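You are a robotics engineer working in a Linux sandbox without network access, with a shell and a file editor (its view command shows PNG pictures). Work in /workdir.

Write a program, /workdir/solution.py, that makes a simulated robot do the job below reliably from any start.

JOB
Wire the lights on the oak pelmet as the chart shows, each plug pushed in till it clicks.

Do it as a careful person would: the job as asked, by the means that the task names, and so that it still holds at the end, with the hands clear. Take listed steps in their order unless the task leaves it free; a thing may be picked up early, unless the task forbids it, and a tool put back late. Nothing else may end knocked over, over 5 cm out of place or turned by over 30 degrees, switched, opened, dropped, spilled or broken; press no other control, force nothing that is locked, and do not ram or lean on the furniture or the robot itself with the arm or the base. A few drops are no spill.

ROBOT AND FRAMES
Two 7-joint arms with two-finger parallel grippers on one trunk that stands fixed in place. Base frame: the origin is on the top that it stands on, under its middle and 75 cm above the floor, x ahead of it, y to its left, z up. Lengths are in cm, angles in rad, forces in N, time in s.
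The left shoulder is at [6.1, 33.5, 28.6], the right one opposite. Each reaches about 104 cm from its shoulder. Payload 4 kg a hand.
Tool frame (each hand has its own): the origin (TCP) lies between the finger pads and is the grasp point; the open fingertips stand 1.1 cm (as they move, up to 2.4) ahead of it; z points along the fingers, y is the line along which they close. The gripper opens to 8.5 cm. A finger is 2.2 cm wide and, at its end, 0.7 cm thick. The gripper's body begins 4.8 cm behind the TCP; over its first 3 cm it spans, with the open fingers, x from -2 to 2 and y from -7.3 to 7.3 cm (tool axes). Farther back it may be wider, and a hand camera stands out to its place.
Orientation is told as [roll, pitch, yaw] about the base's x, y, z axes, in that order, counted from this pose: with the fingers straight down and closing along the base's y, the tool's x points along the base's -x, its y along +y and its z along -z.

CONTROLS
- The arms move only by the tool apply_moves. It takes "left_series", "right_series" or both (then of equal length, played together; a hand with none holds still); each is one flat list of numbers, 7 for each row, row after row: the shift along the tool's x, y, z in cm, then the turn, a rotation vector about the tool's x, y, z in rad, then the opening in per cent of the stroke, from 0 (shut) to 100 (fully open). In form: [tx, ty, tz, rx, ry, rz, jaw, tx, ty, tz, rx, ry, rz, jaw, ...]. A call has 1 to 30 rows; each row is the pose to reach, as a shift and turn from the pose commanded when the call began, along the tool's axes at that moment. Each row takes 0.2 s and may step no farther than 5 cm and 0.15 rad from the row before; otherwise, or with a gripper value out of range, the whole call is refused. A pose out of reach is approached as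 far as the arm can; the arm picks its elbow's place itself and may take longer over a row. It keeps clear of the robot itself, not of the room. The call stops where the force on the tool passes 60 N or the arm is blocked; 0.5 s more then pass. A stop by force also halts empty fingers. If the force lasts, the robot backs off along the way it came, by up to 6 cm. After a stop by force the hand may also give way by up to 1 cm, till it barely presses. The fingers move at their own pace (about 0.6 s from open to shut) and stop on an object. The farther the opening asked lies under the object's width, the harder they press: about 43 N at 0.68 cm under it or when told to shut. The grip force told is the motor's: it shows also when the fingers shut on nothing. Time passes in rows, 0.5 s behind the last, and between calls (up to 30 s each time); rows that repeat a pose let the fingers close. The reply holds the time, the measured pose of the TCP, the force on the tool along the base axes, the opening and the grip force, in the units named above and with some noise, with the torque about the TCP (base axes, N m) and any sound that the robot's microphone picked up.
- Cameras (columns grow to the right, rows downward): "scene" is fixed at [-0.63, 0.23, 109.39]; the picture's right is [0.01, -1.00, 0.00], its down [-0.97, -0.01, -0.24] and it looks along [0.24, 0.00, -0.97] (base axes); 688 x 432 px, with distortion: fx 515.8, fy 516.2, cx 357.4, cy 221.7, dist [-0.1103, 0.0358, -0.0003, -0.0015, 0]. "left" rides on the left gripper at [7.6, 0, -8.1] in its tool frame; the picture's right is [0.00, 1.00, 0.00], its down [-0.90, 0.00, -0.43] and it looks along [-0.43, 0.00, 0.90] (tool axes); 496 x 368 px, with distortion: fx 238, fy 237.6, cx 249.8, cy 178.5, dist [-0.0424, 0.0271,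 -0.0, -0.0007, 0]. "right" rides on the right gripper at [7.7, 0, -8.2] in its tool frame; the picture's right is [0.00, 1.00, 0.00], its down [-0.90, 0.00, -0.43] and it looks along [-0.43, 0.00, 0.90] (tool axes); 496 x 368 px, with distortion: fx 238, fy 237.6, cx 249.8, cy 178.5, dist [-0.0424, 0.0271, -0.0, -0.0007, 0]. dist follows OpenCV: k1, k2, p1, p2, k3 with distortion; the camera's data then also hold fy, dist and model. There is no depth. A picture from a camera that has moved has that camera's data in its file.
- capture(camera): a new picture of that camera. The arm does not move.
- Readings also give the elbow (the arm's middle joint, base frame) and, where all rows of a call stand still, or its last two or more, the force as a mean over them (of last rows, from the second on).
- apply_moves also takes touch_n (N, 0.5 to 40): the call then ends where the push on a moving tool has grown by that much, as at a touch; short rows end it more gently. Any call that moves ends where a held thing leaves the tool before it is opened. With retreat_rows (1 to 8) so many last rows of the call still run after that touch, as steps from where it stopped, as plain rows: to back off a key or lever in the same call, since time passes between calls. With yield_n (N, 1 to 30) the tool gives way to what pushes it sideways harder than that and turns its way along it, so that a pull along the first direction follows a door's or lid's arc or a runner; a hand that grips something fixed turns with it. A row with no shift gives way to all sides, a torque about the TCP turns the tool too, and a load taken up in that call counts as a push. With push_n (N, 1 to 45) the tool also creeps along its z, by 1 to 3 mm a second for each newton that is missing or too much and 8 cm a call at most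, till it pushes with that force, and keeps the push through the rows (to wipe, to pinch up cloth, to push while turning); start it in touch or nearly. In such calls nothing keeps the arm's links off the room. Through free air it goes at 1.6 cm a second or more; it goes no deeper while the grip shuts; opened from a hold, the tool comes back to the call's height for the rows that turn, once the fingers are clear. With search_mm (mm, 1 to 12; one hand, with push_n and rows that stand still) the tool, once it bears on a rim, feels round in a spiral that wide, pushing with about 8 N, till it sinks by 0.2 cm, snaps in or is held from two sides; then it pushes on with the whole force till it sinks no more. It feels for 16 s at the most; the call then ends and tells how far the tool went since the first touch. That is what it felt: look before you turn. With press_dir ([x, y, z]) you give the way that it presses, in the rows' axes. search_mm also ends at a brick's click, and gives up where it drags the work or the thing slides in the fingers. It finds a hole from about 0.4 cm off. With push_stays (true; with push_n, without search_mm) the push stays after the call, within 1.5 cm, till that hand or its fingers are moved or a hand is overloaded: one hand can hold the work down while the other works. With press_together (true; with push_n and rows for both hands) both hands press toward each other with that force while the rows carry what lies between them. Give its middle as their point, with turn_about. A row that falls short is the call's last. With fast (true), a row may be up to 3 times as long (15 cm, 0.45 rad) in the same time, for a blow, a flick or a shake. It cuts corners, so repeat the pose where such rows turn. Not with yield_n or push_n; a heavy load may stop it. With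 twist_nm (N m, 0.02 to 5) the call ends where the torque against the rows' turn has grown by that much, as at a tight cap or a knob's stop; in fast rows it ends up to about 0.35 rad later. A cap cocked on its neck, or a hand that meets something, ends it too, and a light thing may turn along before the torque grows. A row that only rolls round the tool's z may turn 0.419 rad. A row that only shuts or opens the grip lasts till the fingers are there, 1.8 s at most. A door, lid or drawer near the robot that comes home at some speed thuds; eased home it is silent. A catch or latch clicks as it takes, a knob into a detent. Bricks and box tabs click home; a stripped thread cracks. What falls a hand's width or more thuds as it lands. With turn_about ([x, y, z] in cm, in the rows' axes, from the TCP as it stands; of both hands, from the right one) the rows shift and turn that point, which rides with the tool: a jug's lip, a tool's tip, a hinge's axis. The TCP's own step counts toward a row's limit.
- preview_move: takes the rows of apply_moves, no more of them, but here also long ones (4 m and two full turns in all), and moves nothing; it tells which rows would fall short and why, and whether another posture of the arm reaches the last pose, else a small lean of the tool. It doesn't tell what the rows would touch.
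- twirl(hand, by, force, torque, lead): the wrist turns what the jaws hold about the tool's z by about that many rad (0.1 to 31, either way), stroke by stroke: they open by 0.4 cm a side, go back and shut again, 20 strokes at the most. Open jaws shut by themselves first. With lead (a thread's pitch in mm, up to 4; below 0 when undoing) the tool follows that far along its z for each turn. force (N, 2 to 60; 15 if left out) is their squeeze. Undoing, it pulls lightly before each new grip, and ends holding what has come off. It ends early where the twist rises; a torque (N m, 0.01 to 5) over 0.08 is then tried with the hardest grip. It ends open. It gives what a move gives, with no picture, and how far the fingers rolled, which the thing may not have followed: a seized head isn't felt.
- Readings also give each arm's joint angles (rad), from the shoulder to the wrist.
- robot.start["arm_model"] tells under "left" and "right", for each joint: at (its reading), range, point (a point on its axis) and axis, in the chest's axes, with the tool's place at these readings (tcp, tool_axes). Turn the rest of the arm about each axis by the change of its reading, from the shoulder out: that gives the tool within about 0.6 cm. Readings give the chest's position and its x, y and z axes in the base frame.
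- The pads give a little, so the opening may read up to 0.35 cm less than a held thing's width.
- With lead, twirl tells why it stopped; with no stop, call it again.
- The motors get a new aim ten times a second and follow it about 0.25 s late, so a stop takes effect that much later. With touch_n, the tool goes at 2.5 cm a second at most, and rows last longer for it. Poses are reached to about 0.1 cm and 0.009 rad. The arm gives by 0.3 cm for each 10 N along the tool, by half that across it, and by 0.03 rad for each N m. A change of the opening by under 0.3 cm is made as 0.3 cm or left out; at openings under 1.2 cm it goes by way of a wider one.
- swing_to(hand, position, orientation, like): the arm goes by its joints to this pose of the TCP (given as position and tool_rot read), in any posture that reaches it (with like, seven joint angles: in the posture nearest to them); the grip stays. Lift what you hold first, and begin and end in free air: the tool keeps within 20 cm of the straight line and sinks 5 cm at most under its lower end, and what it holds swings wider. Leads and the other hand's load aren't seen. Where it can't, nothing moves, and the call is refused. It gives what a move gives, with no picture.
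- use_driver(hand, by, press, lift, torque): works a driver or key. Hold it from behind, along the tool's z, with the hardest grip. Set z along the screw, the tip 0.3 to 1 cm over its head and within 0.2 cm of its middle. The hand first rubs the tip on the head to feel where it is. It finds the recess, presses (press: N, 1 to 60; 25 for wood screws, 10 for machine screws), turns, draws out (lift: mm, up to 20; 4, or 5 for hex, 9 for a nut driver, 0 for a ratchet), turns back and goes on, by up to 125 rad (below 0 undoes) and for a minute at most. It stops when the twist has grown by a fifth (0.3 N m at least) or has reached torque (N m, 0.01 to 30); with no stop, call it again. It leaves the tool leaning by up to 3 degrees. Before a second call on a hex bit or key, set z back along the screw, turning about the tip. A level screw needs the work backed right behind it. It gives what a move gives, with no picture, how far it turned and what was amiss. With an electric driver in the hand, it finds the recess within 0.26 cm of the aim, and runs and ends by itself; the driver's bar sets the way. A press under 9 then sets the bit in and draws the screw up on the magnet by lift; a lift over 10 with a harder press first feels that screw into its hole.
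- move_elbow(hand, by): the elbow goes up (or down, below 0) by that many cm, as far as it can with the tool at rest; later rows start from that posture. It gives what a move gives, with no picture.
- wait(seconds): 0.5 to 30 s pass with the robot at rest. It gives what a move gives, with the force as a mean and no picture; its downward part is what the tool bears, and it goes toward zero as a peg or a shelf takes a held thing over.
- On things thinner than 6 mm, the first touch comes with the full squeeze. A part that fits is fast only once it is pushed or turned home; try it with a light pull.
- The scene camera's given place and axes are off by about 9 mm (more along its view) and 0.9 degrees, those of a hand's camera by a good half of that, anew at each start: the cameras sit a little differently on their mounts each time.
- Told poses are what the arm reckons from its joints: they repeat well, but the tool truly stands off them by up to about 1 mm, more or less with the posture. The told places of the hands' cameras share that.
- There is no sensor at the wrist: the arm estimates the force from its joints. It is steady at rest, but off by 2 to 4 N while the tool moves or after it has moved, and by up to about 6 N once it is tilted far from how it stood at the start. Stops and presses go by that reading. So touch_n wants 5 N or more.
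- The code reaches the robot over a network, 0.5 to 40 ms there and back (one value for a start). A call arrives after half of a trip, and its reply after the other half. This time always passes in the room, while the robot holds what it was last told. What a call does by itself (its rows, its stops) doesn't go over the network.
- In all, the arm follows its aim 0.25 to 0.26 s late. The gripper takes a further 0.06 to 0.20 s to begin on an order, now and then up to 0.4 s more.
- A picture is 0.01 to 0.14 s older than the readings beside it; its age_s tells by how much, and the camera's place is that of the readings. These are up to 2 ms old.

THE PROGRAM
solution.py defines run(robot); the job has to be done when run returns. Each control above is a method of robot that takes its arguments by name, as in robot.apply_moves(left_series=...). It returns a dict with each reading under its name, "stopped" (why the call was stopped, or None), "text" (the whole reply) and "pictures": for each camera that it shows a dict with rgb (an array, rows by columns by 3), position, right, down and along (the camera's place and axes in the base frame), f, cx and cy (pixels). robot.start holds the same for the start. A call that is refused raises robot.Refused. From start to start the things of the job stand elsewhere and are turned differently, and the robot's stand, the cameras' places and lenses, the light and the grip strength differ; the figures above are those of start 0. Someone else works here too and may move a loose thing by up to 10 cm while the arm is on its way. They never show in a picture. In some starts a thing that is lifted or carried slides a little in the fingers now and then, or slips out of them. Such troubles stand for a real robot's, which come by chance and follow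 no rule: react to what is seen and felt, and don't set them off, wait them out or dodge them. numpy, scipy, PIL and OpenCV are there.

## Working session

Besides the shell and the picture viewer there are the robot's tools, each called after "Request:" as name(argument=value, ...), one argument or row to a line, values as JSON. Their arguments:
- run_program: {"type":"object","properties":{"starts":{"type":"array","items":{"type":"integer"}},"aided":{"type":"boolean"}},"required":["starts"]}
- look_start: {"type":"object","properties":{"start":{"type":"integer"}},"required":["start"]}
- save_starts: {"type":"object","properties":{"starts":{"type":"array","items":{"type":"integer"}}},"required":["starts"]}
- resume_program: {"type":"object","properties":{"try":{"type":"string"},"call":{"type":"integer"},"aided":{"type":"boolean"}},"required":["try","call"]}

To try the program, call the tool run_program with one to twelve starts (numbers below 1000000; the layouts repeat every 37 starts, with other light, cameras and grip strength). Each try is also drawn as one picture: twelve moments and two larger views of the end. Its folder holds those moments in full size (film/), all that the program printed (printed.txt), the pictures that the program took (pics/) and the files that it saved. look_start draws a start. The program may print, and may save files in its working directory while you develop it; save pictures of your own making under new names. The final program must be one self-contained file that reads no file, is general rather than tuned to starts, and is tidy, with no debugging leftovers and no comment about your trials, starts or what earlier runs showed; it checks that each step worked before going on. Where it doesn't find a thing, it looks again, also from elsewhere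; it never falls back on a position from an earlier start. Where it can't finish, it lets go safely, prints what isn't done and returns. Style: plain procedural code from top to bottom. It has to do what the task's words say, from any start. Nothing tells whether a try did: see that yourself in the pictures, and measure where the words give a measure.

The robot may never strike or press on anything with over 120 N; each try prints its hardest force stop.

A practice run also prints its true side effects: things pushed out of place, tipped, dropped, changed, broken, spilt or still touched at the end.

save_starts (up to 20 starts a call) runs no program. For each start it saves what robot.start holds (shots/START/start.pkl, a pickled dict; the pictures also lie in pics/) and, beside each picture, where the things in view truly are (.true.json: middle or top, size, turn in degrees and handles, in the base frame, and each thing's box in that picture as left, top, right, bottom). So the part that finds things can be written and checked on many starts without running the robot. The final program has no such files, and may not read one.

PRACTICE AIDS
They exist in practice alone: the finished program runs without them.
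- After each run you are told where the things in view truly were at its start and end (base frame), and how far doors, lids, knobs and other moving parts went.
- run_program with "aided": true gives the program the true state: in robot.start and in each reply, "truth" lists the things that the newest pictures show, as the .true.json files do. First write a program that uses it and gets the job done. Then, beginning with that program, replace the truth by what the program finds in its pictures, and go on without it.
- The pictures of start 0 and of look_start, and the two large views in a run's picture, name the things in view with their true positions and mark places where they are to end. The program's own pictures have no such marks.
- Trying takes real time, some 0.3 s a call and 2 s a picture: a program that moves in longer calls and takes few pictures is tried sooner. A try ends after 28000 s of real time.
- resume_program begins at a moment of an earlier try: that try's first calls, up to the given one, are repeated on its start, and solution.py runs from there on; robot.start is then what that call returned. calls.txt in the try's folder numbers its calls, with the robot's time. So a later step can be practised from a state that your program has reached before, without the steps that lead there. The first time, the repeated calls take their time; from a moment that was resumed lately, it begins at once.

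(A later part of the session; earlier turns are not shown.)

View /workdir/v/a.png

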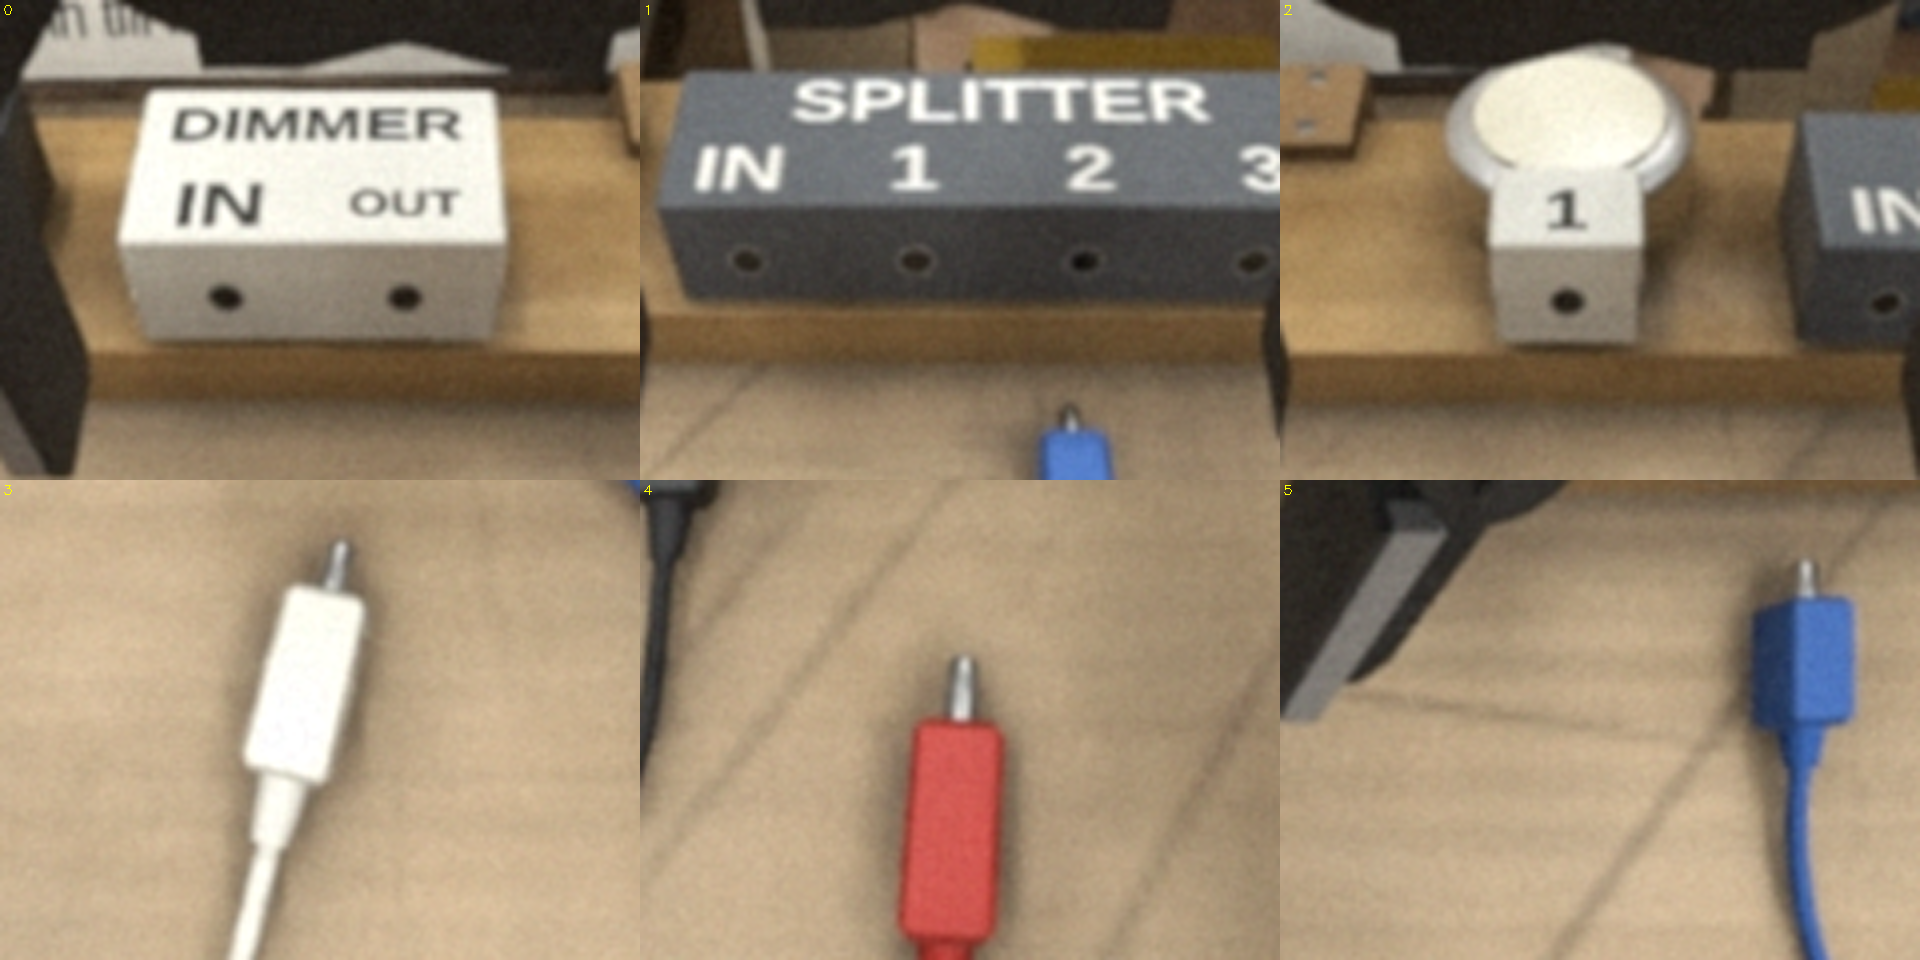

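```bash
cd /workdir; cat > kin.py <<'E'
import pickle,numpy as np
from scipy.spatial.transform import Rotation as Rot
from scipy.optimize import least_squares
d=pickle.load(open('shots/0/start.pkl','rb'))
AM=d['arm_model']; CH=np.array(d['chest position'])
R0=np.diag([-1.,1.,-1.])
def rot(roll=0,pitch=0,yaw=0): return Rot.from_euler('xyz',[roll,pitch,yaw]).as_matrix()@R0
def fk(h,q):
    m=AM[h]; R=np.eye(3); t=np.zeros(3); pts=[]
    for i in range(7):
        p=np.array(m['point'][i]); a=np.array(m['axis'][i]); a=a/np.linalg.norm(a)
        Ri=Rot.from_rotvec(a*(q[i]-m['at'][i])).as_matrix()
        pts.append(R@p+t+CH)
        t=R@(p-Ri@p)+t; R=R@Ri
    return R@np.array(m['tcp'])+t+CH, R@np.array(m['tool_axes']).T, pts
def ik(h,p,R,q0,q3=None):
    def f(q):
        pp,RR,_=fk(h,q)
        e=[(pp-p),30*Rot.from_matrix(RR.T@R).as_rotvec()]
        e.append([10*(q[2]-q3)])
        return np.concatenate(e)
    s=least_squares(f,q0)
    return s.x,s.cost
if __name__=='__main__':
    print(fk('left',[-0.113, -0.113, -0.363, 2.344, -0.052, 0.904, 2.923])[:2])
    for p in ([32,28.5,3],[37,38.5,3],[32,12,3],[22,5,1],[20,-10,1],[30,-20,1]):
        q=np.array([0,0.3,0,2.2,0,0.7,3.0])
        for q3 in (0,-0.3,-0.6,-1,-1.4):
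            q,c=ik('left',np.array(p),rot(),q,q3)
            print(p,q3,np.round(q,2),round(c,3),np.round(fk('left',q)[2][3]))
E
python3 kin.py
```

```text
(array([24.96375789, 27.02192834, 19.93301678]), array([[-9.99997438e-01, -2.82368658e-03, -2.67032707e-04],
       [-2.82355242e-03,  9.99997035e-01, -7.26028738e-04],
       [ 2.68922034e-04, -7.26232651e-04, -9.99999886e-01]]))
[32, 28.5, 3] 0 [ 0.17  0.53  0.    2.45 -0.    0.17  2.98] 0.0 [27. 30. 65.]
[32, 28.5, 3] -0.3 [-0.06  0.55 -0.3   2.44  0.75  0.23  2.21] 0.0 [28. 35. 64.]
[32, 28.5, 3] -0.6 [-0.28  0.62 -0.6   2.43  1.11  0.38  1.84] 0.0 [29. 40. 63.]
[32, 28.5, 3] -1 [-0.52  0.81 -1.    2.42  1.32  0.68  1.6 ] 0.0 [32. 49. 58.]
[32, 28.5, 3] -1.4 [-0.66  1.16 -1.4   2.42  1.41  1.15  1.45] 0.0 [36. 57. 46.]
[37, 38.5, 3] 0 [-0.18  0.57 -0.    2.29 -0.    0.29  3.32] 0.0 [28. 38. 64.]
[37, 38.5, 3] -0.3 [-0.4   0.59 -0.3   2.28  0.53  0.33  2.79] 0.0 [27. 43. 64.]
[37, 38.5, 3] -0.6 [-0.62  0.66 -0.6   2.27  0.91  0.46  2.41] 0.0 [27. 48. 62.]
[37, 38.5, 3] -1 [-0.86  0.86 -1.    2.26  1.2   0.75  2.12] 0.0 [26. 57. 57.]
[37, 38.5, 3] -1.4 [-0.99  1.2  -1.4   2.26  1.38  1.21  1.94] 0.0 [26. 66. 45.]
[32, 12, 3] 0 [ 0.68  0.58  0.    2.23 -0.    0.33  2.47] 0.0 [24. 19. 64.]
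[32, 12, 3] -0.3 [ 0.45  0.61 -0.3   2.22  0.49  0.37  1.98] 0.0 [28. 23. 63.]
[32, 12, 3] -0.6 [ 0.24  0.68 -0.6   2.21  0.85  0.49  1.62] 0.0 [32. 27. 61.]
[32, 12, 3] -1 [ 0.01  0.87 -1.    2.2   1.17  0.78  1.31] 0.0 [38. 34. 56.]
[32, 12, 3] -1.4 [-0.13  1.21 -1.4   2.2   1.37  1.23  1.13] 0.0 [45. 39. 44.]
[22, 5, 1] 0 [ 1.05  0.63 -0.    2.27 -0.    0.24  2.09] 0.0 [19. 12. 63.]
[22, 5, 1] -0.3 [ 0.83  0.66 -0.3   2.26  0.67  0.3   1.43] 0.0 [24. 14. 62.]
[22, 5, 1] -0.6 [ 0.62  0.74 -0.6   2.26  1.04  0.46  1.06] 0.0 [29. 17. 60.]
[22, 5, 1] -1 [ 0.38  0.94 -1.    2.25  1.3   0.78  0.82] 0.0 [38. 21. 54.]
[22, 5, 1] -1.4 [ 0.25  1.29 -1.4   2.25  1.45  1.27  0.69] 0.0 [45. 24. 41.]
[20, -10, 1] 0 [ 1.25  0.76 -0.    1.84 -0.    0.54  1.89] 0.0 [16.  5. 59.]
[20, -10, 1] -0.3 [ 1.05  0.79 -0.3   1.83  0.4   0.58  1.53] 0.0 [21.  7. 58.]
[20, -10, 1] -0.6 [ 0.87  0.87 -0.6   1.82  0.75  0.69  1.24] 0.0 [27.  9. 56.]
[20, -10, 1] -1 [ 0.67  1.06 -1.    1.82  1.12  0.96  0.96] 0.0 [35. 11. 50.]
[20, -10, 1] -1.4 [ 0.56  1.36 -1.4   1.81  1.4   1.36  0.81] 0.0 [41. 12. 38.]
[30, -20, 1] 0 [1.14 0.96 0.   1.33 0.   0.85 2.  ] 0.0 [21.  2. 53.]
[30, -20, 1] -0.3 [ 0.99  0.99 -0.3   1.32  0.33  0.88  1.77] 0.0 [26.  4. 52.]
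[30, -20, 1] -0.6 [ 0.85  1.06 -0.6   1.31  0.64  0.96  1.57] 0.0 [31.  6. 50.]
[30, -20, 1] -1 [ 0.7   1.21 -1.    1.3   1.03  1.16  1.36] 0.0 [37.  8. 44.]
[30, -20, 1] -1.4 [ 0.63  1.43 -1.4   1.3   1.39  1.45  1.24] 0.0 [40. 10. 35.]
```

```bash
cd /workdir; cat > lib0.py <<'E'
import numpy as np, cv2, pickle
from scipy.spatial.transform import Rotation as Rot
R0=np.diag([-1.,1.,-1.])
def rot(roll=0,pitch=0,yaw=0): return Rot.from_euler('xyz',[roll,pitch,yaw]).as_matrix()@R0
S={}
def init(robot):
    S['robot']=robot; S['last']=robot.start; S['n']=0
    for h in ('left','right'):
        S[h]={'jaw':min(100,robot.start[h+'_finger_gap']/8.5*100)}
def meas(h,r=None):
    r=r or S['last']
    return np.array(r[h+'_position']),rot(*r[h+'_tool_rot'])
def rep(h,r,tag,verbose=False):
    print(tag,h,'->',r[h+'_position'],r[h+'_tool_rot'],'F',r[h+'_contact_force'],'T',r[h+'_torque'],'gap',r[h+'_finger_gap'],r[h+'_finger_force'],'q',r[h+'_joint angles'],'t',r['time'],r['stopped'])
    extra=[l for l in r['text'].split('\n') if not l.startswith(('left_','right_','time:','chest','left joints allow','right joints allow'))]
    if extra: print('    ##',extra)
def move(h,p=None,R=None,jaw=None,step=4.0,hold=0,**kw):
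    a=S[h]; p0,Rm=meas(h)
    p=p0 if p is None else np.array(p,float); R=Rm if R is None else R
    jaw=a['jaw'] if jaw is None else jaw
    d=Rm.T@(p-p0); w=Rot.from_matrix(Rm.T@R).as_rotvec()
    n=int(max(1,np.ceil(np.linalg.norm(d)/step),np.ceil(np.linalg.norm(w)/0.14)))
    rows=[]
    for i in list(range(1,n+1))+[n]*hold: rows+=list(d*i/n)+list(w*i/n)+[jaw]
    r=S['robot'].apply_moves(**{h+'_series':[float(x) for x in rows]},**kw)
    S['last']=r; a['jaw']=jaw
    rep(h,r,f'move {np.round(p,2)}')
    return r
def rel(h,d,jaw=None,n=1,hold=0,**kw):
    a=S[h]; p0,Rm=meas(h); jaw=a['jaw'] if jaw is None else jaw
    dd=Rm.T@np.array(d,float); rows=[]
    for i in list(range(1,n+1))+[n]*hold: rows+=list(dd*i/n)+[0,0,0,jaw]
    r=S['robot'].apply_moves(**{h+'_series':[float(x) for x in rows]},**kw)
    S['last']=r; a['jaw']=jaw
    rep(h,r,f'rel {np.round(d,2)} {kw}')
    return r
def cap(c,name=None):
    r=S['robot'].capture(camera=c)
    name=name or 'c%03d'%S['n']; S['n']+=1
    d={k:v for k,v in S['last'].items() if k!='pictures'}; d['pic']=r['pictures'][c]; d['cam']=c; d['truth']=r.get('truth')
    pickle.dump(d,open(f'{name}.pkl','wb'))
    return r
E
cat > ex2.py <<'E'
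def run(robot):
    init(robot)
    for h,ys in (('left',[28,14,3,-7]),('right',[-31,-7,3,12])):
        move(h,[30,ys[0]*0.8,22],rot()); cap(h)
        for y in ys:
            for (x,z,pt,yw,dy) in ((30.5,7,0,0,0),(31,8,0.05,0.45,-1),(31,8,0.05,-0.45,1),(33,10,0.35,0,0),(31,14,0,0,0)):
                move(h,[x,y+dy,z],rot(0,pt,yw)); cap(h)
        y=ys[-1]
        move(h,[24,y,10],rot())
        for j in (100,70,40,25,16,0):
            move(h,None,rot(),jaw=j,hold=2); cap(h)
        move(h,[24,y,20],rot(),jaw=100)
        move(h,[32,33 if h=='left' else -33,30],rot())
E
cat lib0.py ex2.py > solution.py
```

```text
(no output)
```

Request:
run_program(
  starts=[0],
  aided=true,
)

```text
start 0: the program ran to its end; ended at 95 s after 114 calls; force stops 0; side effects: none; picture: runs/004_start0/film.png
truly, at the start (base frame, cm): black lead middle [23.4, 36.2, 0.7]; black plug middle [25.3, 31.5, 0.7], turned -87.0 degrees; red lead middle [11.2, 22.9, 0.3]; red plug middle [19.2, 26.5, 0.7], turned -93.0 degrees; red plug middle [18.7, 18.5, 0.7], turned -93.0 degrees; white lead middle [11.4, -2.1, 0.3]; white plug middle [21.6, 3.3, 0.7], turned -103.0 degrees; white plug middle [18.4, -11.4, 0.7], turned -103.0 degrees; blue lead middle [21.1, -11.4, 0.3]; blue plug middle [30.4, -0.5, 0.7], turned -90.0 degrees; blue plug middle [30.3, -17.5, 0.7], turned -90.0 degrees; yellow lead middle [18.1, -31.1, 0.3]; yellow plug middle [26.0, -27.5, 0.7], turned -93.0 degrees; yellow plug middle [25.6, -35.5, 0.7], turned -93.0 degrees; wiring chart middle [54.0, 29.2, 12.1], turned -89.0 degrees; sealant gun middle [67.5, -9.0, 12.6], turned -180.0 degrees
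truly, at the end (base frame, cm): black lead middle [23.4, 36.2, 0.7]; black plug middle [25.3, 31.5, 0.7], turned -87.0 degrees; red lead middle [11.2, 22.9, 0.3]; red plug middle [19.2, 26.5, 0.7], turned -93.0 degrees; red plug middle [18.7, 18.5, 0.7], turned -93.0 degrees; white lead middle [11.4, -2.1, 0.3]; white plug middle [21.6, 3.3, 0.7], turned -103.0 degrees; white plug middle [18.4, -11.4, 0.7], turned -103.0 degrees; blue lead middle [21.1, -11.4, 0.3]; blue plug middle [30.4, -0.5, 0.7], turned -90.0 degrees; blue plug middle [30.3, -17.5, 0.7], turned -90.0 degrees; yellow lead middle [18.1, -31.1, 0.3]; yellow plug middle [26.0, -27.5, 0.7], turned -93.0 degrees; yellow plug middle [25.6, -35.5, 0.7], turned -93.0 degrees; note clip middle [37.6, -40.0, 3.4], turned -90.0 degrees; note clip middle [37.6, -45.0, 3.4], turned -90.0 degrees
ht -> [30.96, 10.99, 8.04] [0.003, 0.052, 0.45] F [1.0, -1.2, -0.6] T [0.16, 0.03, -0.05] gap 8.53 0.0 q [0.602, 0.89, -0.775, 1.538, 0.642, 1.028, 2.046] t 76.7 None
move [31. 13.  8.] right -> [30.96, 13.04, 7.99] [0.002, 0.051, -0.452] F [0.6, -1.8, -1.0] T [0.22, -0.13, 0.01] gap 8.53 0.1 q [0.724, 0.829, -0.557, 1.52, 0.445, 0.922, 1.288] t 78.6 None
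move [33. 12. 10.] right -> [33.08, 11.93, 10.01] [0.003, 0.351, -0.002] F [2.1, -0.9, 1.1] T [0.0, 0.13, -0.09] gap 8.53 0.0 q [0.499, 1.018, -0.806, 1.251, 0.372, 1.264, 1.925] t 80.1 None
move [31. 12. 14.] right -> [31.01, 11.95, 14.03] [-0.003, -0.004, 0.007] F [1.2, -0.5, -0.4] T [0.02, 0.1, -0.1] gap 8.53 0.0 q [0.661, 0.761, -0.709, 1.492, 0.536, 1.089, 1.662] t 81.3 None
move [24. 12. 10.] right -> [23.92, 12.02, 9.92] [-0.004, -0.004, -0.002] F [1.2, -0.9, 1.0] T [0.18, 0.03, 0.05] gap 8.53 0.0 q [0.784, 0.761, -0.674, 1.649, 0.569, 0.937, 1.468] t 82.5 None
move [23.92 12.02  9.92] right -> [23.95, 12.02, 9.97] [0.007, 0.007, -0.001] F [1.6, 0.5, 1.0] T [-0.04, 0.11, -0.01] gap 8.53 0.0 q [0.77, 0.761, -0.682, 1.655, 0.564, 0.929, 1.478] t 83.6 None
move [23.95 12.02  9.97] right -> [23.94, 12.04, 9.96] [-0.002, -0.004, -0.002] F [0.5, 0.5, 0.4] T [-0.1, -0.01, 0.02] gap 5.92 0.1 q [0.782, 0.761, -0.675, 1.649, 0.569, 0.939, 1.471] t 84.8 None
move [23.94 12.04  9.96] right -> [23.94, 12.03, 9.96] [-0.002, -0.002, -0.002] F [0.4, 0.5, 0.3] T [-0.1, -0.02, 0.02] gap 3.44 0.0 q [0.782, 0.761, -0.675, 1.649, 0.569, 0.939, 1.471] t 86.0 None
move [23.94 12.03  9.96] right -> [23.95, 12.04, 9.95] [-0.002, 0.007, -0.002] F [0.7, -0.4, -0.3] T [0.09, 0.01, 0.11] gap 2.11 0.1 q [0.775, 0.766, -0.681, 1.644, 0.562, 0.941, 1.48] t 87.2 None
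move [23.95 12.04  9.95] right -> [23.93, 12.02, 9.96] [0.007, -0.002, 0.007] F [1.3, -0.1, -0.9] T [0.04, -0.03, 0.03] gap 1.32 0.1 q [0.775, 0.759, -0.679, 1.658, 0.572, 0.925, 1.477] t 88.3 None
move [23.93 12.02  9.96] right -> [23.93, 12.04, 9.95] [-0.002, -0.002, -0.001] F [0.8, -1.5, 0.1] T [0.17, -0.09, 0.02] gap 0.0 32.1 q [0.782, 0.761, -0.675, 1.649, 0.569, 0.937, 1.471] t 89.5 None
move [24. 12. 20.] right -> [24.04, 12.03, 20.03] [0.0, -0.003, 0.0] F [0.4, -1.3, -0.9] T [0.19, -0.06, 0.02] gap 8.48 0.1 q [0.733, 0.632, -0.764, 1.517, 0.463, 1.176, 1.562] t 90.7 None
move [ 32. -33.  30.] right -> [31.97, -32.96, 30.0] [0.0, 0.002, 0.0] F [0.8, 0.2, -0.5] T [-0.08, -0.09, -0.05] gap 8.48 0.1 q [0.543, -0.122, 0.483, 1.986, 0.059, 1.265, 3.061] t 94.6 None
```

```bash
cd /workdir; D=$(ls -d runs/* | tail -1); echo $D; cut -c1-260 $D/printed.txt | sed 's/F \[.*gap/gap/' | head -80
```

```text
runs/004_start0
move [30.  22.4 22. ] left -> [30.01, 22.35, 22.04] [-0.002, -0.002, 0.004] gap 8.53 0.1 q [-0.04, 0.019, -0.456, 2.15, 0.01, 0.972, 2.717] t 1.9 None
move [30.5 28.   7. ] left -> [30.36, 28.07, 6.94] [0.002, 0.005, -0.003] gap 8.53 0.2 q [-0.021, 0.393, -0.274, 2.447, 0.321, 0.339, 2.608] t 3.6 None
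move [31. 27.  8.] left -> [31.16, 26.93, 8.05] [-0.003, 0.047, 0.448] gap 8.53 0.1 q [0.002, 0.375, -0.241, 2.379, 0.131, 0.435, 2.346] t 5.0 None
move [31. 29.  8.] left -> [30.98, 29.09, 7.99] [0.0, 0.051, -0.452] gap 8.53 0.0 q [-0.298, 0.435, -0.597, 2.375, 0.529, 0.51, 2.855] t 7.0 None
move [33. 28. 10.] left -> [32.98, 27.98, 9.95] [0.002, 0.351, 0.002] gap 8.53 0.0 q [-0.302, 0.606, -0.609, 2.03, 0.29, 0.969, 2.653] t 8.5 None
move [31. 28. 14.] left -> [30.98, 27.96, 14.07] [0.004, -0.002, 0.004] gap 8.53 0.1 q [-0.421, 0.225, -0.716, 2.321, 0.246, 0.665, 2.662] t 9.7 None
move [30.5 14.   7. ] left -> [30.43, 13.96, 7.0] [-0.003, 0.004, -0.004] gap 8.53 0.1 q [0.272, 0.504, -0.503, 2.26, 0.513, 0.485, 1.962] t 11.2 None
move [31. 13.  8.] left -> [31.05, 12.98, 8.05] [-0.003, 0.049, 0.452] gap 8.53 0.1 q [0.278, 0.489, -0.461, 2.201, 0.325, 0.538, 1.716] t 12.6 None
move [31. 15.  8.] left -> [30.97, 15.01, 7.96] [0.0, 0.051, -0.452] gap 8.53 0.2 q [0.103, 0.545, -0.686, 2.206, 0.567, 0.627, 2.386] t 14.6 None
move [33. 14. 10.] left -> [33.0, 14.03, 10.05] [0.0, 0.351, 0.002] gap 8.53 0.0 q [0.003, 0.695, -0.691, 1.888, 0.258, 0.997, 2.334] t 16.0 None
move [31. 14. 14.] left -> [30.98, 14.07, 14.01] [-0.002, -0.006, -0.002] gap 8.53 0.1 q [0.086, 0.353, -0.702, 2.164, 0.346, 0.728, 2.126] t 17.2 None
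move [30.5  3.   7. ] left -> [30.62, 3.03, 7.05] [0.0, 0.003, -0.002] gap 8.53 0.1 q [0.51, 0.62, -0.522, 2.009, 0.499, 0.642, 1.784] t 19.3 None
move [31.  2.  8.] left -> [30.92, 1.98, 7.99] [0.004, 0.049, 0.452] gap 8.53 0.1 q [0.534, 0.606, -0.457, 1.958, 0.335, 0.67, 1.501] t 20.8 None
move [31.  4.  8.] left -> [31.03, 3.98, 8.0] [-0.004, 0.045, -0.448] gap 8.53 0.0 q [0.367, 0.658, -0.688, 1.976, 0.565, 0.752, 2.199] t 23.6 None
move [33.  3. 10.] left -> [32.99, 2.96, 9.93] [0.0, 0.349, 0.0] gap 8.53 0.0 q [0.243, 0.801, -0.707, 1.679, 0.26, 1.065, 2.145] t 24.9 None
move [31.  3. 14.] left -> [30.91, 2.99, 14.01] [0.002, 0.005, 0.002] gap 8.53 0.1 q [0.405, 0.504, -0.653, 1.923, 0.396, 0.85, 1.874] t 26.2 None
move [30.5 -7.   7. ] left -> [30.48, -7.07, 6.97] [0.005, 0.002, -0.007] gap 8.53 0.0 q [0.675, 0.756, -0.545, 1.728, 0.513, 0.812, 1.684] t 27.8 None
move [31. -8.  8.] left -> [31.09, -7.97, 8.0] [-0.002, 0.049, 0.455] gap 8.53 0.0 q [0.705, 0.73, -0.449, 1.686, 0.34, 0.81, 1.396] t 29.1 None
move [31. -6.  8.] left -> [30.97, -5.99, 8.01] [-0.003, 0.047, -0.45] gap 8.53 0.0 q [0.557, 0.787, -0.689, 1.703, 0.569, 0.904, 2.114] t 31.1 None
move [33. -7. 10.] left -> [32.06, -6.49, 9.06] [-0.019, 0.213, -0.206] gap 8.53 0.0 q [0.489, 0.859, -0.709, 1.538, 0.4, 1.061, 2.082] t 32.3 None
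    ## ['left hand out of reach, approached as far as the arm can: row 3 (row 3: the arm would meet the other arm; short by 0.6 cm and 0.105 rad)']
move [31. -7. 14.] left -> [30.98, -6.98, 14.1] [0.0, -0.002, 0.0] gap 8.53 0.0 q [0.621, 0.648, -0.618, 1.656, 0.438, 0.979, 1.749] t 33.5 None
move [24. -7. 10.] left -> [23.96, -7.05, 9.91] [0.001, -0.002, -0.002] gap 8.53 0.0 q [0.759, 0.654, -0.585, 1.815, 0.483, 0.819, 1.555] t 34.7 None
move [23.96 -7.05  9.91] left -> [24.02, -7.05, 9.93] [0.0, 0.0, -0.002] gap 8.53 0.0 q [0.756, 0.654, -0.586, 1.813, 0.482, 0.819, 1.559] t 35.8 None
move [24.02 -7.05  9.93] left -> [24.02, -7.05, 9.92] [0.0, 0.009, -0.002] gap 5.92 0.0 q [0.747, 0.66, -0.593, 1.81, 0.475, 0.822, 1.569] t 37.0 None
move [24.02 -7.05  9.92] left -> [24.01, -7.05, 9.93] [0.0, 0.0, -0.002] gap 3.44 0.1 q [0.756, 0.654, -0.586, 1.813, 0.482, 0.819, 1.559] t 38.2 None
move [24.01 -7.05  9.93] left -> [24.02, -7.05, 9.93] [0.0, -0.005, 0.004] gap 2.11 0.0 q [0.761, 0.653, -0.583, 1.817, 0.485, 0.817, 1.548] t 39.3 None
move [24.02 -7.05  9.93] left -> [24.03, -7.05, 9.92] [0.0, 0.003, 0.005] gap 1.32 0.1 q [0.752, 0.656, -0.588, 1.812, 0.478, 0.82, 1.559] t 40.5 None
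move [24.03 -7.05  9.92] left -> [24.02, -7.05, 9.93] [0.0, -0.005, -0.005] gap 0.0 30.9 q [0.761, 0.653, -0.585, 1.817, 0.487, 0.817, 1.555] t 41.7 None
move [24. -7. 20.] left -> [24.05, -6.97, 20.02] [-0.003, 0.0, -0.003] gap 8.53 0.0 q [0.695, 0.501, -0.663, 1.682, 0.34, 1.075, 1.682] t 42.9 None
move [32. 33. 30.] left -> [31.87, 32.99, 30.1] [0.004, 0.002, 0.004] gap 8.53 0.1 q [0.492, -0.122, 0.436, 1.983, 0.058, 1.271, 3.061] t 46.3 None
move [ 30.  -24.8  22. ] right -> [30.02, -24.83, 22.0] [-0.002, -0.002, 0.002] gap 8.53 0.0 q [-0.475, 0.007, -0.791, 2.166, 0.007, 0.97, 2.826] t 48.0 None
move [ 30.5 -31.    7. ] right -> [30.38, -30.97, 6.97] [0.004, 0.0, -0.003] gap 8.53 0.0 q [-0.302, 0.415, -0.476, 2.457, 0.541, 0.358, 2.485] t 49.8 None
move [ 31. -32.   8.] right -> [31.05, -31.92, 8.04] [-0.002, 0.054, 0.452] gap 8.53 0.1 q [-0.513, 0.475, -0.75, 2.377, 0.661, 0.56, 2.815] t 51.1 None
move [ 31. -30.   8.] right -> [31.03, -30.06, 8.0] [0.0, 0.052, -0.452] gap 8.53 0.1 q [-0.347, 0.421, -0.543, 2.382, 0.408, 0.473, 2.155] t 53.2 None
move [ 33. -31.  10.] right -> [32.91, -31.01, 9.99] [0.003, 0.347, -0.002] gap 8.53 0.1 q [-0.464, 0.635, -0.728, 2.04, 0.389, 0.997, 2.632] t 54.6 None
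move [ 31. -31.  14.] right -> [31.03, -30.99, 14.06] [-0.004, 0.0, 0.007] gap 8.53 0.0 q [-0.677, 0.255, -0.885, 2.327, 0.323, 0.677, 2.702] t 55.8 None
move [30.5 -7.   7. ] right -> [30.61, -7.05, 7.02] [0.004, 0.005, -0.003] gap 8.53 0.1 q [0.372, 0.595, -0.595, 2.107, 0.572, 0.604, 1.766] t 58.5 None
move [31. -8.  8.] right -> [31.0, -7.95, 8.04] [-0.003, 0.045, 0.448] gap 8.53 0.2 q [0.236, 0.641, -0.766, 2.065, 0.637, 0.735, 2.178] t 60.6 None
move [31. -6.  8.] right -> [30.94, -5.99, 7.91] [-0.002, 0.052, -0.45] gap 8.53 0.1 q [0.389, 0.581, -0.545, 2.054, 0.412, 0.632, 1.492] t 62.7 None
move [33. -7. 10.] right -> [33.04, -6.95, 10.09] [0.007, 0.353, 0.006] gap 8.53 0.0 q [0.105, 0.794, -0.796, 1.761, 0.325, 1.052, 2.145] t 64.1 None
move [31. -7. 14.] right -> [30.94, -7.0, 13.9] [-0.002, -0.005, -0.003] gap 8.53 0.0 q [0.248, 0.473, -0.757, 2.023, 0.452, 0.813, 1.869] t 65.3 None
move [30.5  3.   7. ] right -> [30.48, 2.93, 7.03] [-0.003, 0.0, 0.005] gap 8.53 0.0 q [0.562, 0.721, -0.621, 1.85, 0.59, 0.768, 1.639] t 67.4 None
move [31.  2.  8.] right -> [31.06, 1.99, 8.0] [0.0, 0.049, 0.445] gap 8.53 0.1 q [0.435, 0.77, -0.78, 1.812, 0.646, 0.883, 2.066] t 69.5 None
move [31.  4.  8.] right -> [30.94, 4.1, 7.94] [-0.005, 0.051, -0.451] gap 8.53 0.0 q [0.578, 0.707, -0.559, 1.792, 0.436, 0.78, 1.347] t 71.5 None
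move [33.  3. 10.] right -> [32.98, 2.9, 10.06] [0.009, 0.351, 0.004] gap 8.53 0.0 q [0.312, 0.899, -0.805, 1.536, 0.344, 1.136, 2.007] t 72.9 None
move [31.  3. 14.] right -> [31.11, 3.03, 13.96] [-0.005, 0.002, -0.004] gap 8.53 0.1 q [0.487, 0.623, -0.724, 1.761, 0.496, 0.953, 1.724] t 74.1 None
move [30.5 12.   7. ] right -> [30.42, 12.06, 6.93] [-0.007, -0.004, 0.007] gap 8.53 0.1 q [0.714, 0.85, -0.627, 1.566, 0.59, 0.929, 1.606] t 75.3 None
move [31. 11.  8.] right -> [30.96, 10.99, 8.04] [0.003, 0.052, 0.45] gap 8.53 0.0 q [0.602, 0.89, -0.775, 1.538, 0.642, 1.028, 2.046] t 76.7 None
move [31. 13.  8.] right -> [30.96, 13.04, 7.99] [0.002, 0.051, -0.452] gap 8.53 0.1 q [0.724, 0.829, -0.557, 1.52, 0.445, 0.922, 1.288] t 78.6 None
move [33. 12. 10.] right -> [33.08, 11.93, 10.01] [0.003, 0.351, -0.002] gap 8.53 0.0 q [0.499, 1.018, -0.806, 1.251, 0.372, 1.264, 1.925] t 80.1 None
move [31. 12. 14.] right -> [31.01, 11.95, 14.03] [-0.003, -0.004, 0.007] gap 8.53 0.0 q [0.661, 0.761, -0.709, 1.492, 0.536, 1.089, 1.662] t 81.3 None
move [24. 12. 10.] right -> [23.92, 12.02, 9.92] [-0.004, -0.004, -0.002] gap 8.53 0.0 q [0.784, 0.761, -0.674, 1.649, 0.569, 0.937, 1.468] t 82.5 None
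move [23.92 12.02  9.92] right -> [23.95, 12.02, 9.97] [0.007, 0.007, -0.001] gap 8.53 0.0 q [0.77, 0.761, -0.682, 1.655, 0.564, 0.929, 1.478] t 83.6 None
move [23.95 12.02  9.97] right -> [23.94, 12.04, 9.96] [-0.002, -0.004, -0.002] gap 5.92 0.1 q [0.782, 0.761, -0.675, 1.649, 0.569, 0.939, 1.471] t 84.8 None
move [23.94 12.04  9.96] right -> [23.94, 12.03, 9.96] [-0.002, -0.002, -0.002] gap 3.44 0.0 q [0.782, 0.761, -0.675, 1.649, 0.569, 0.939, 1.471] t 86.0 None
move [23.94 12.03  9.96] right -> [23.95, 12.04, 9.95] [-0.002, 0.007, -0.002] gap 2.11 0.1 q [0.775, 0.766, -0.681, 1.644, 0.562, 0.941, 1.48] t 87.2 None
move [23.95 12.04  9.95] right -> [23.93, 12.02, 9.96] [0.007, -0.002, 0.007] gap 1.32 0.1 q [0.775, 0.759, -0.679, 1.658, 0.572, 0.925, 1.477] t 88.3 None
move [23.93 12.02  9.96] right -> [23.93, 12.04, 9.95] [-0.002, -0.002, -0.001] gap 0.0 32.1 q [0.782, 0.761, -0.675, 1.649, 0.569, 0.937, 1.471] t 89.5 None
move [24. 12. 20.] right -> [24.04, 12.03, 20.03] [0.0, -0.003, 0.0] gap 8.48 0.1 q [0.733, 0.632, -0.764, 1.517, 0.463, 1.176, 1.562] t 90.7 None
move [ 32. -33.  30.] right -> [31.97, -32.96, 30.0] [0.0, 0.002, 0.0] gap 8.48 0.1 q [0.543, -0.122, 0.483, 1.986, 0.059, 1.265, 3.061] t 94.6 None
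```

```bash
cd /workdir; cat > ba.py <<'E'
import pickle,glob,sys,numpy as np,cv2
from scipy.spatial.transform import Rotation as Rot
from scipy.optimize import least_squares
R0=np.diag([-1.,1.,-1.])
def rot(roll=0,pitch=0,yaw=0): return Rot.from_euler('xyz',[roll,pitch,yaw]).as_matrix()@R0
def load(D,h):
    V=[]
    for f in sorted(glob.glob(D+'/c*.pkl')):
        d=pickle.load(open(f,'rb'))
        if d['cam']==h: d['f']=f; V.append(d)
    return V
def camof(p,x=np.zeros(6)):
    R=np.array([p['right'],p['down'],p['along']]).T
    u,_,vt=np.linalg.svd(R); R=u@vt
    return np.array(p['position'])+R@x[:3], R@Rot.from_rotvec(x[3:]).as_matrix()
def Kof(p): return np.array([[p['f'],0,p['cx']],[0,p['fy'],p['cy']],[0,0,1]])
def und(p,uv): return cv2.undistortPoints(np.array(uv,float).reshape(-1,1,2),Kof(p),np.array(p['dist'])).reshape(-1,2)
def proj(p,P,x=np.zeros(6)):
    c,R=camof(p,x); Q=(np.array(P,float).reshape(-1,3)-c)@R
    return cv2.projectPoints(Q,np.zeros(3),np.zeros(3),Kof(p),np.array(p['dist']))[0].reshape(-1,2)
if __name__=='__main__':
  D=sys.argv[1]
  for h in ('left','right'):
    V=load(D,h)[:21]
    p=V[0]['pic']; c,R=camof(p); Rt=rot(*V[0][h+'_tool_rot']); print('cam in tool',Rt.T@(c-V[0][h+'_position']),np.round(Rt.T@R,3))
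    sift=cv2.SIFT_create(contrastThreshold=0.02); F=[]
    gs=[cv2.cvtColor(v['pic']['rgb'],cv2.COLOR_RGB2GRAY) for v in V]
    mask=(np.max(gs[1:],0)>80).astype(np.uint8); mask=cv2.erode(mask,np.ones((13,13)))
    for g in gs:
        k,ds=sift.detectAndCompute(cv2.resize(g,None,fx=2,fy=2,interpolation=cv2.INTER_CUBIC),cv2.resize(mask,None,fx=2,fy=2))
        F.append((np.array([(np.array(a.pt)-0.25+0.5)/2-0.5 for a in k]),ds))
    bf=cv2.BFMatcher(); M=[]
    for i in range(len(V)):
        for j in range(i):
            if np.linalg.norm(V[i]['pic']['position']-V[j]['pic']['position'])<3: continue
            m=[a for a,b in bf.knnMatch(F[i][1],F[j][1],k=2) if a.distance<0.65*b.distance]
            if len(m)<4: continue
            a=und(V[i]['pic'],F[i][0][[x.queryIdx for x in m]]); b=und(V[j]['pic'],F[j][0][[x.trainIdx for x in m]])
            M.append((i,j,np.c_[a,np.ones(len(a))],np.c_[b,np.ones(len(b))]))
    def res(x,ret=False):
        C=[camof(v['pic'],x) for v in V]; e=[];P=[]
        for i,j,a,b in M:
            A=a@C[i][1].T; B=b@C[j][1].T; A/=np.linalg.norm(A,axis=1)[:,None]; B/=np.linalg.norm(B,axis=1)[:,None]
            t=C[j][0]-C[i][0]; t1=t/np.linalg.norm(t)
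            n=np.cross(A,B); e.append((n@t1)/np.sqrt(np.sum(np.cross(A,t1)**2,1)+np.sum(np.cross(B,t1)**2,1))*238)
            if ret:
                s=np.sum(np.cross(t,B)*n,1)/np.sum(n*n,1); P.append(C[i][0]+A*s[:,None])
        return (np.concatenate(e),np.concatenate(P)) if ret else np.concatenate(e)
    x=np.zeros(6)
    for fs in (3,1,0.4): s=least_squares(res,x,loss='cauchy',f_scale=fs,x_scale=[1,1,1,.05,.05,.05]); x=s.x
    e,P=res(x,True); ok=abs(e)<0.7
    print(h,len(e),ok.sum(),np.median(abs(res(np.zeros(6)))),np.median(abs(e)),np.round(x,4))
    hh,b=np.histogram(P[ok,2],np.arange(-1,6,0.1)); print([(round(a+.05,2),int(n)) for a,n in zip(b,hh) if n>8])
    np.save(f'{D}/x_{h}.npy',x)
E
python3 ba.py runs/004_start0
```

```text
cam in tool [ 7.71380271e+00  4.72907893e-03 -8.09546944e+00] [[-0.001 -0.903 -0.429]
 [ 1.    -0.001 -0.001]
 [ 0.    -0.429  0.903]]
left 5390 3657 1.0099173187959227 0.31174668841712233 [ 0.0851  0.6188 -1.3611 -0.0051  0.0046 -0.0033]
[(np.float64(-0.45), 13), (np.float64(-0.35), 28), (np.float64(-0.25), 26), (np.float64(-0.15), 71), (np.float64(-0.05), 80), (np.float64(0.05), 75), (np.float64(0.15), 42), (np.float64(0.25), 41), (np.float64(0.35), 32), (np.float64(0.45), 32), (np.float64(0.55), 31), (np.float64(0.65), 39), (np.float64(0.75), 50), (np.float64(0.85), 57), (np.float64(0.95), 47), (np.float64(1.05), 50), (np.float64(1.15), 32), (np.float64(1.25), 25), (np.float64(1.35), 17), (np.float64(1.45), 13), (np.float64(1.85), 9), (np.float64(1.95), 13), (np.float64(2.05), 9), (np.float64(2.15), 14), (np.float64(2.25), 12), (np.float64(2.35), 16), (np.float64(2.55), 9), (np.float64(2.65), 16), (np.float64(3.15), 18), (np.float64(3.95), 9), (np.float64(4.05), 15), (np.float64(4.15), 17), (np.float64(4.25), 43), (np.float64(4.35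), 126), (np.float64(4.45), 618), (np.float64(4.55), 1089), (np.float64(4.65), 440), (np.float64(4.75), 79), (np.float64(4.85), 26), (np.float64(4.95), 12)]
cam in tool [ 7.75372893e+00 -7.31078030e-04 -8.13553853e+00] [[ 0.    -0.903 -0.43 ]
 [ 1.     0.    -0.   ]
 [ 0.    -0.43   0.903]]
right 4338 2660 1.0995167015817213 0.40489183108772453 [ 2.663e-01 -4.761e-01  2.950e-01 -7.100e-03 -4.000e-04  9.500e-03]
[(np.float64(-0.55), 9), (np.float64(-0.45), 11), (np.float64(-0.35), 14), (np.float64(-0.25), 25), (np.float64(-0.15), 39), (np.float64(-0.05), 56), (np.float64(0.05), 75), (np.float64(0.15), 54), (np.float64(0.25), 44), (np.float64(0.35), 32), (np.float64(0.45), 23), (np.float64(0.55), 25), (np.float64(0.65), 26), (np.float64(0.75), 37), (np.float64(0.85), 40), (np.float64(0.95), 53), (np.float64(1.05), 47), (np.float64(1.15), 55), (np.float64(1.25), 38), (np.float64(1.35), 27), (np.float64(1.45), 15), (np.float64(1.65), 11), (np.float64(1.75), 9), (np.float64(1.95), 11), (np.float64(2.15), 9), (np.float64(2.55), 10), (np.float64(3.05), 12), (np.float64(3.15), 16), (np.float64(3.25), 16), (np.float64(4.25), 18), (np.float64(4.35), 29), (np.float64(4.45), 174), (np.float64(4.55), 671), (np.float64(4.65), 585), (np.float64(4.75), 88), (np.float64(4.85), 21)]
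```

```bash
cd /workdir; cat > rect.py <<'E'
from ba import *
import warnings; warnings.simplefilter('ignore')
D='runs/004_start0'
def warp(v,x,P,mask):
    uv=proj(v['pic'],P.reshape(-1,3),x).reshape(P.shape[:2]+(2,)).astype(np.float32)
    im=cv2.remap(v['pic']['rgb'].astype(np.float32),uv[...,0],uv[...,1],cv2.INTER_CUBIC)
    m=cv2.remap(mask,uv[...,0],uv[...,1],cv2.INTER_NEAREST)
    c,R=camof(v['pic'],x); Q=(P-c)@R
    m=m*(np.hypot(Q[...,0],Q[...,1])<0.9*Q[...,2])*(Q[...,2]<26)
    im[m==0]=np.nan
    return im
VV=[]
for h in ('left','right'):
    V=load(D,h)[:21]; x=np.load(f'{D}/x_{h}.npy')
    gs=[cv2.cvtColor(v['pic']['rgb'],cv2.COLOR_RGB2GRAY) for v in V]
    mask=(np.max(gs[1:],0)>120).astype(np.uint8); mask=cv2.erode(mask,np.ones((7,7)))
    VV+=[(v,x,mask) for v in V]
def mosaic(P): return np.nan_to_num(np.nanmedian([warp(v,x,P,m) for v,x,m in VV],0)).clip(0,255).astype(np.uint8)[...,::-1].copy()
if __name__=='__main__':
  out=[]
  for y1,y0 in ((46,4),(8,-34)):
    k=45
    ys=y1-np.arange((y1-y0)*k)/k
    xs=43-np.arange(11*k)/k; Y,X=np.meshgrid(ys,xs); a=mosaic(np.dstack([X,Y,0*X+4.55]))
    for t in range(y0,y1): cv2.line(a,(int((y1-t)*k),0),(int((y1-t)*k),12),(0,0,255)); cv2.putText(a,str(t),(int((y1-t)*k)+2,24),0,0.4,(0,0,255))
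    for t in range(32,43): cv2.line(a,(0,int((43-t)*k)),(12,int((43-t)*k)),(0,0,255)); cv2.putText(a,str(t),(14,int((43-t)*k)),0,0.4,(0,0,255))
    zs=6-np.arange(5*k)/k; Y,Z=np.meshgrid(ys,zs); b=mosaic(np.dstack([0*Y+34.5,Y,Z]))
    for t in range(1,6): cv2.line(b,(0,int((6-t)*k)),(12,int((6-t)*k)),(0,0,255)); cv2.putText(b,str(t),(14,int((6-t)*k)),0,0.4,(0,0,255))
    out+=[a,b]
  cv2.imwrite('v/a.png',np.vstack(out))
E
python3 rect.py
```

```text
(no output)
```

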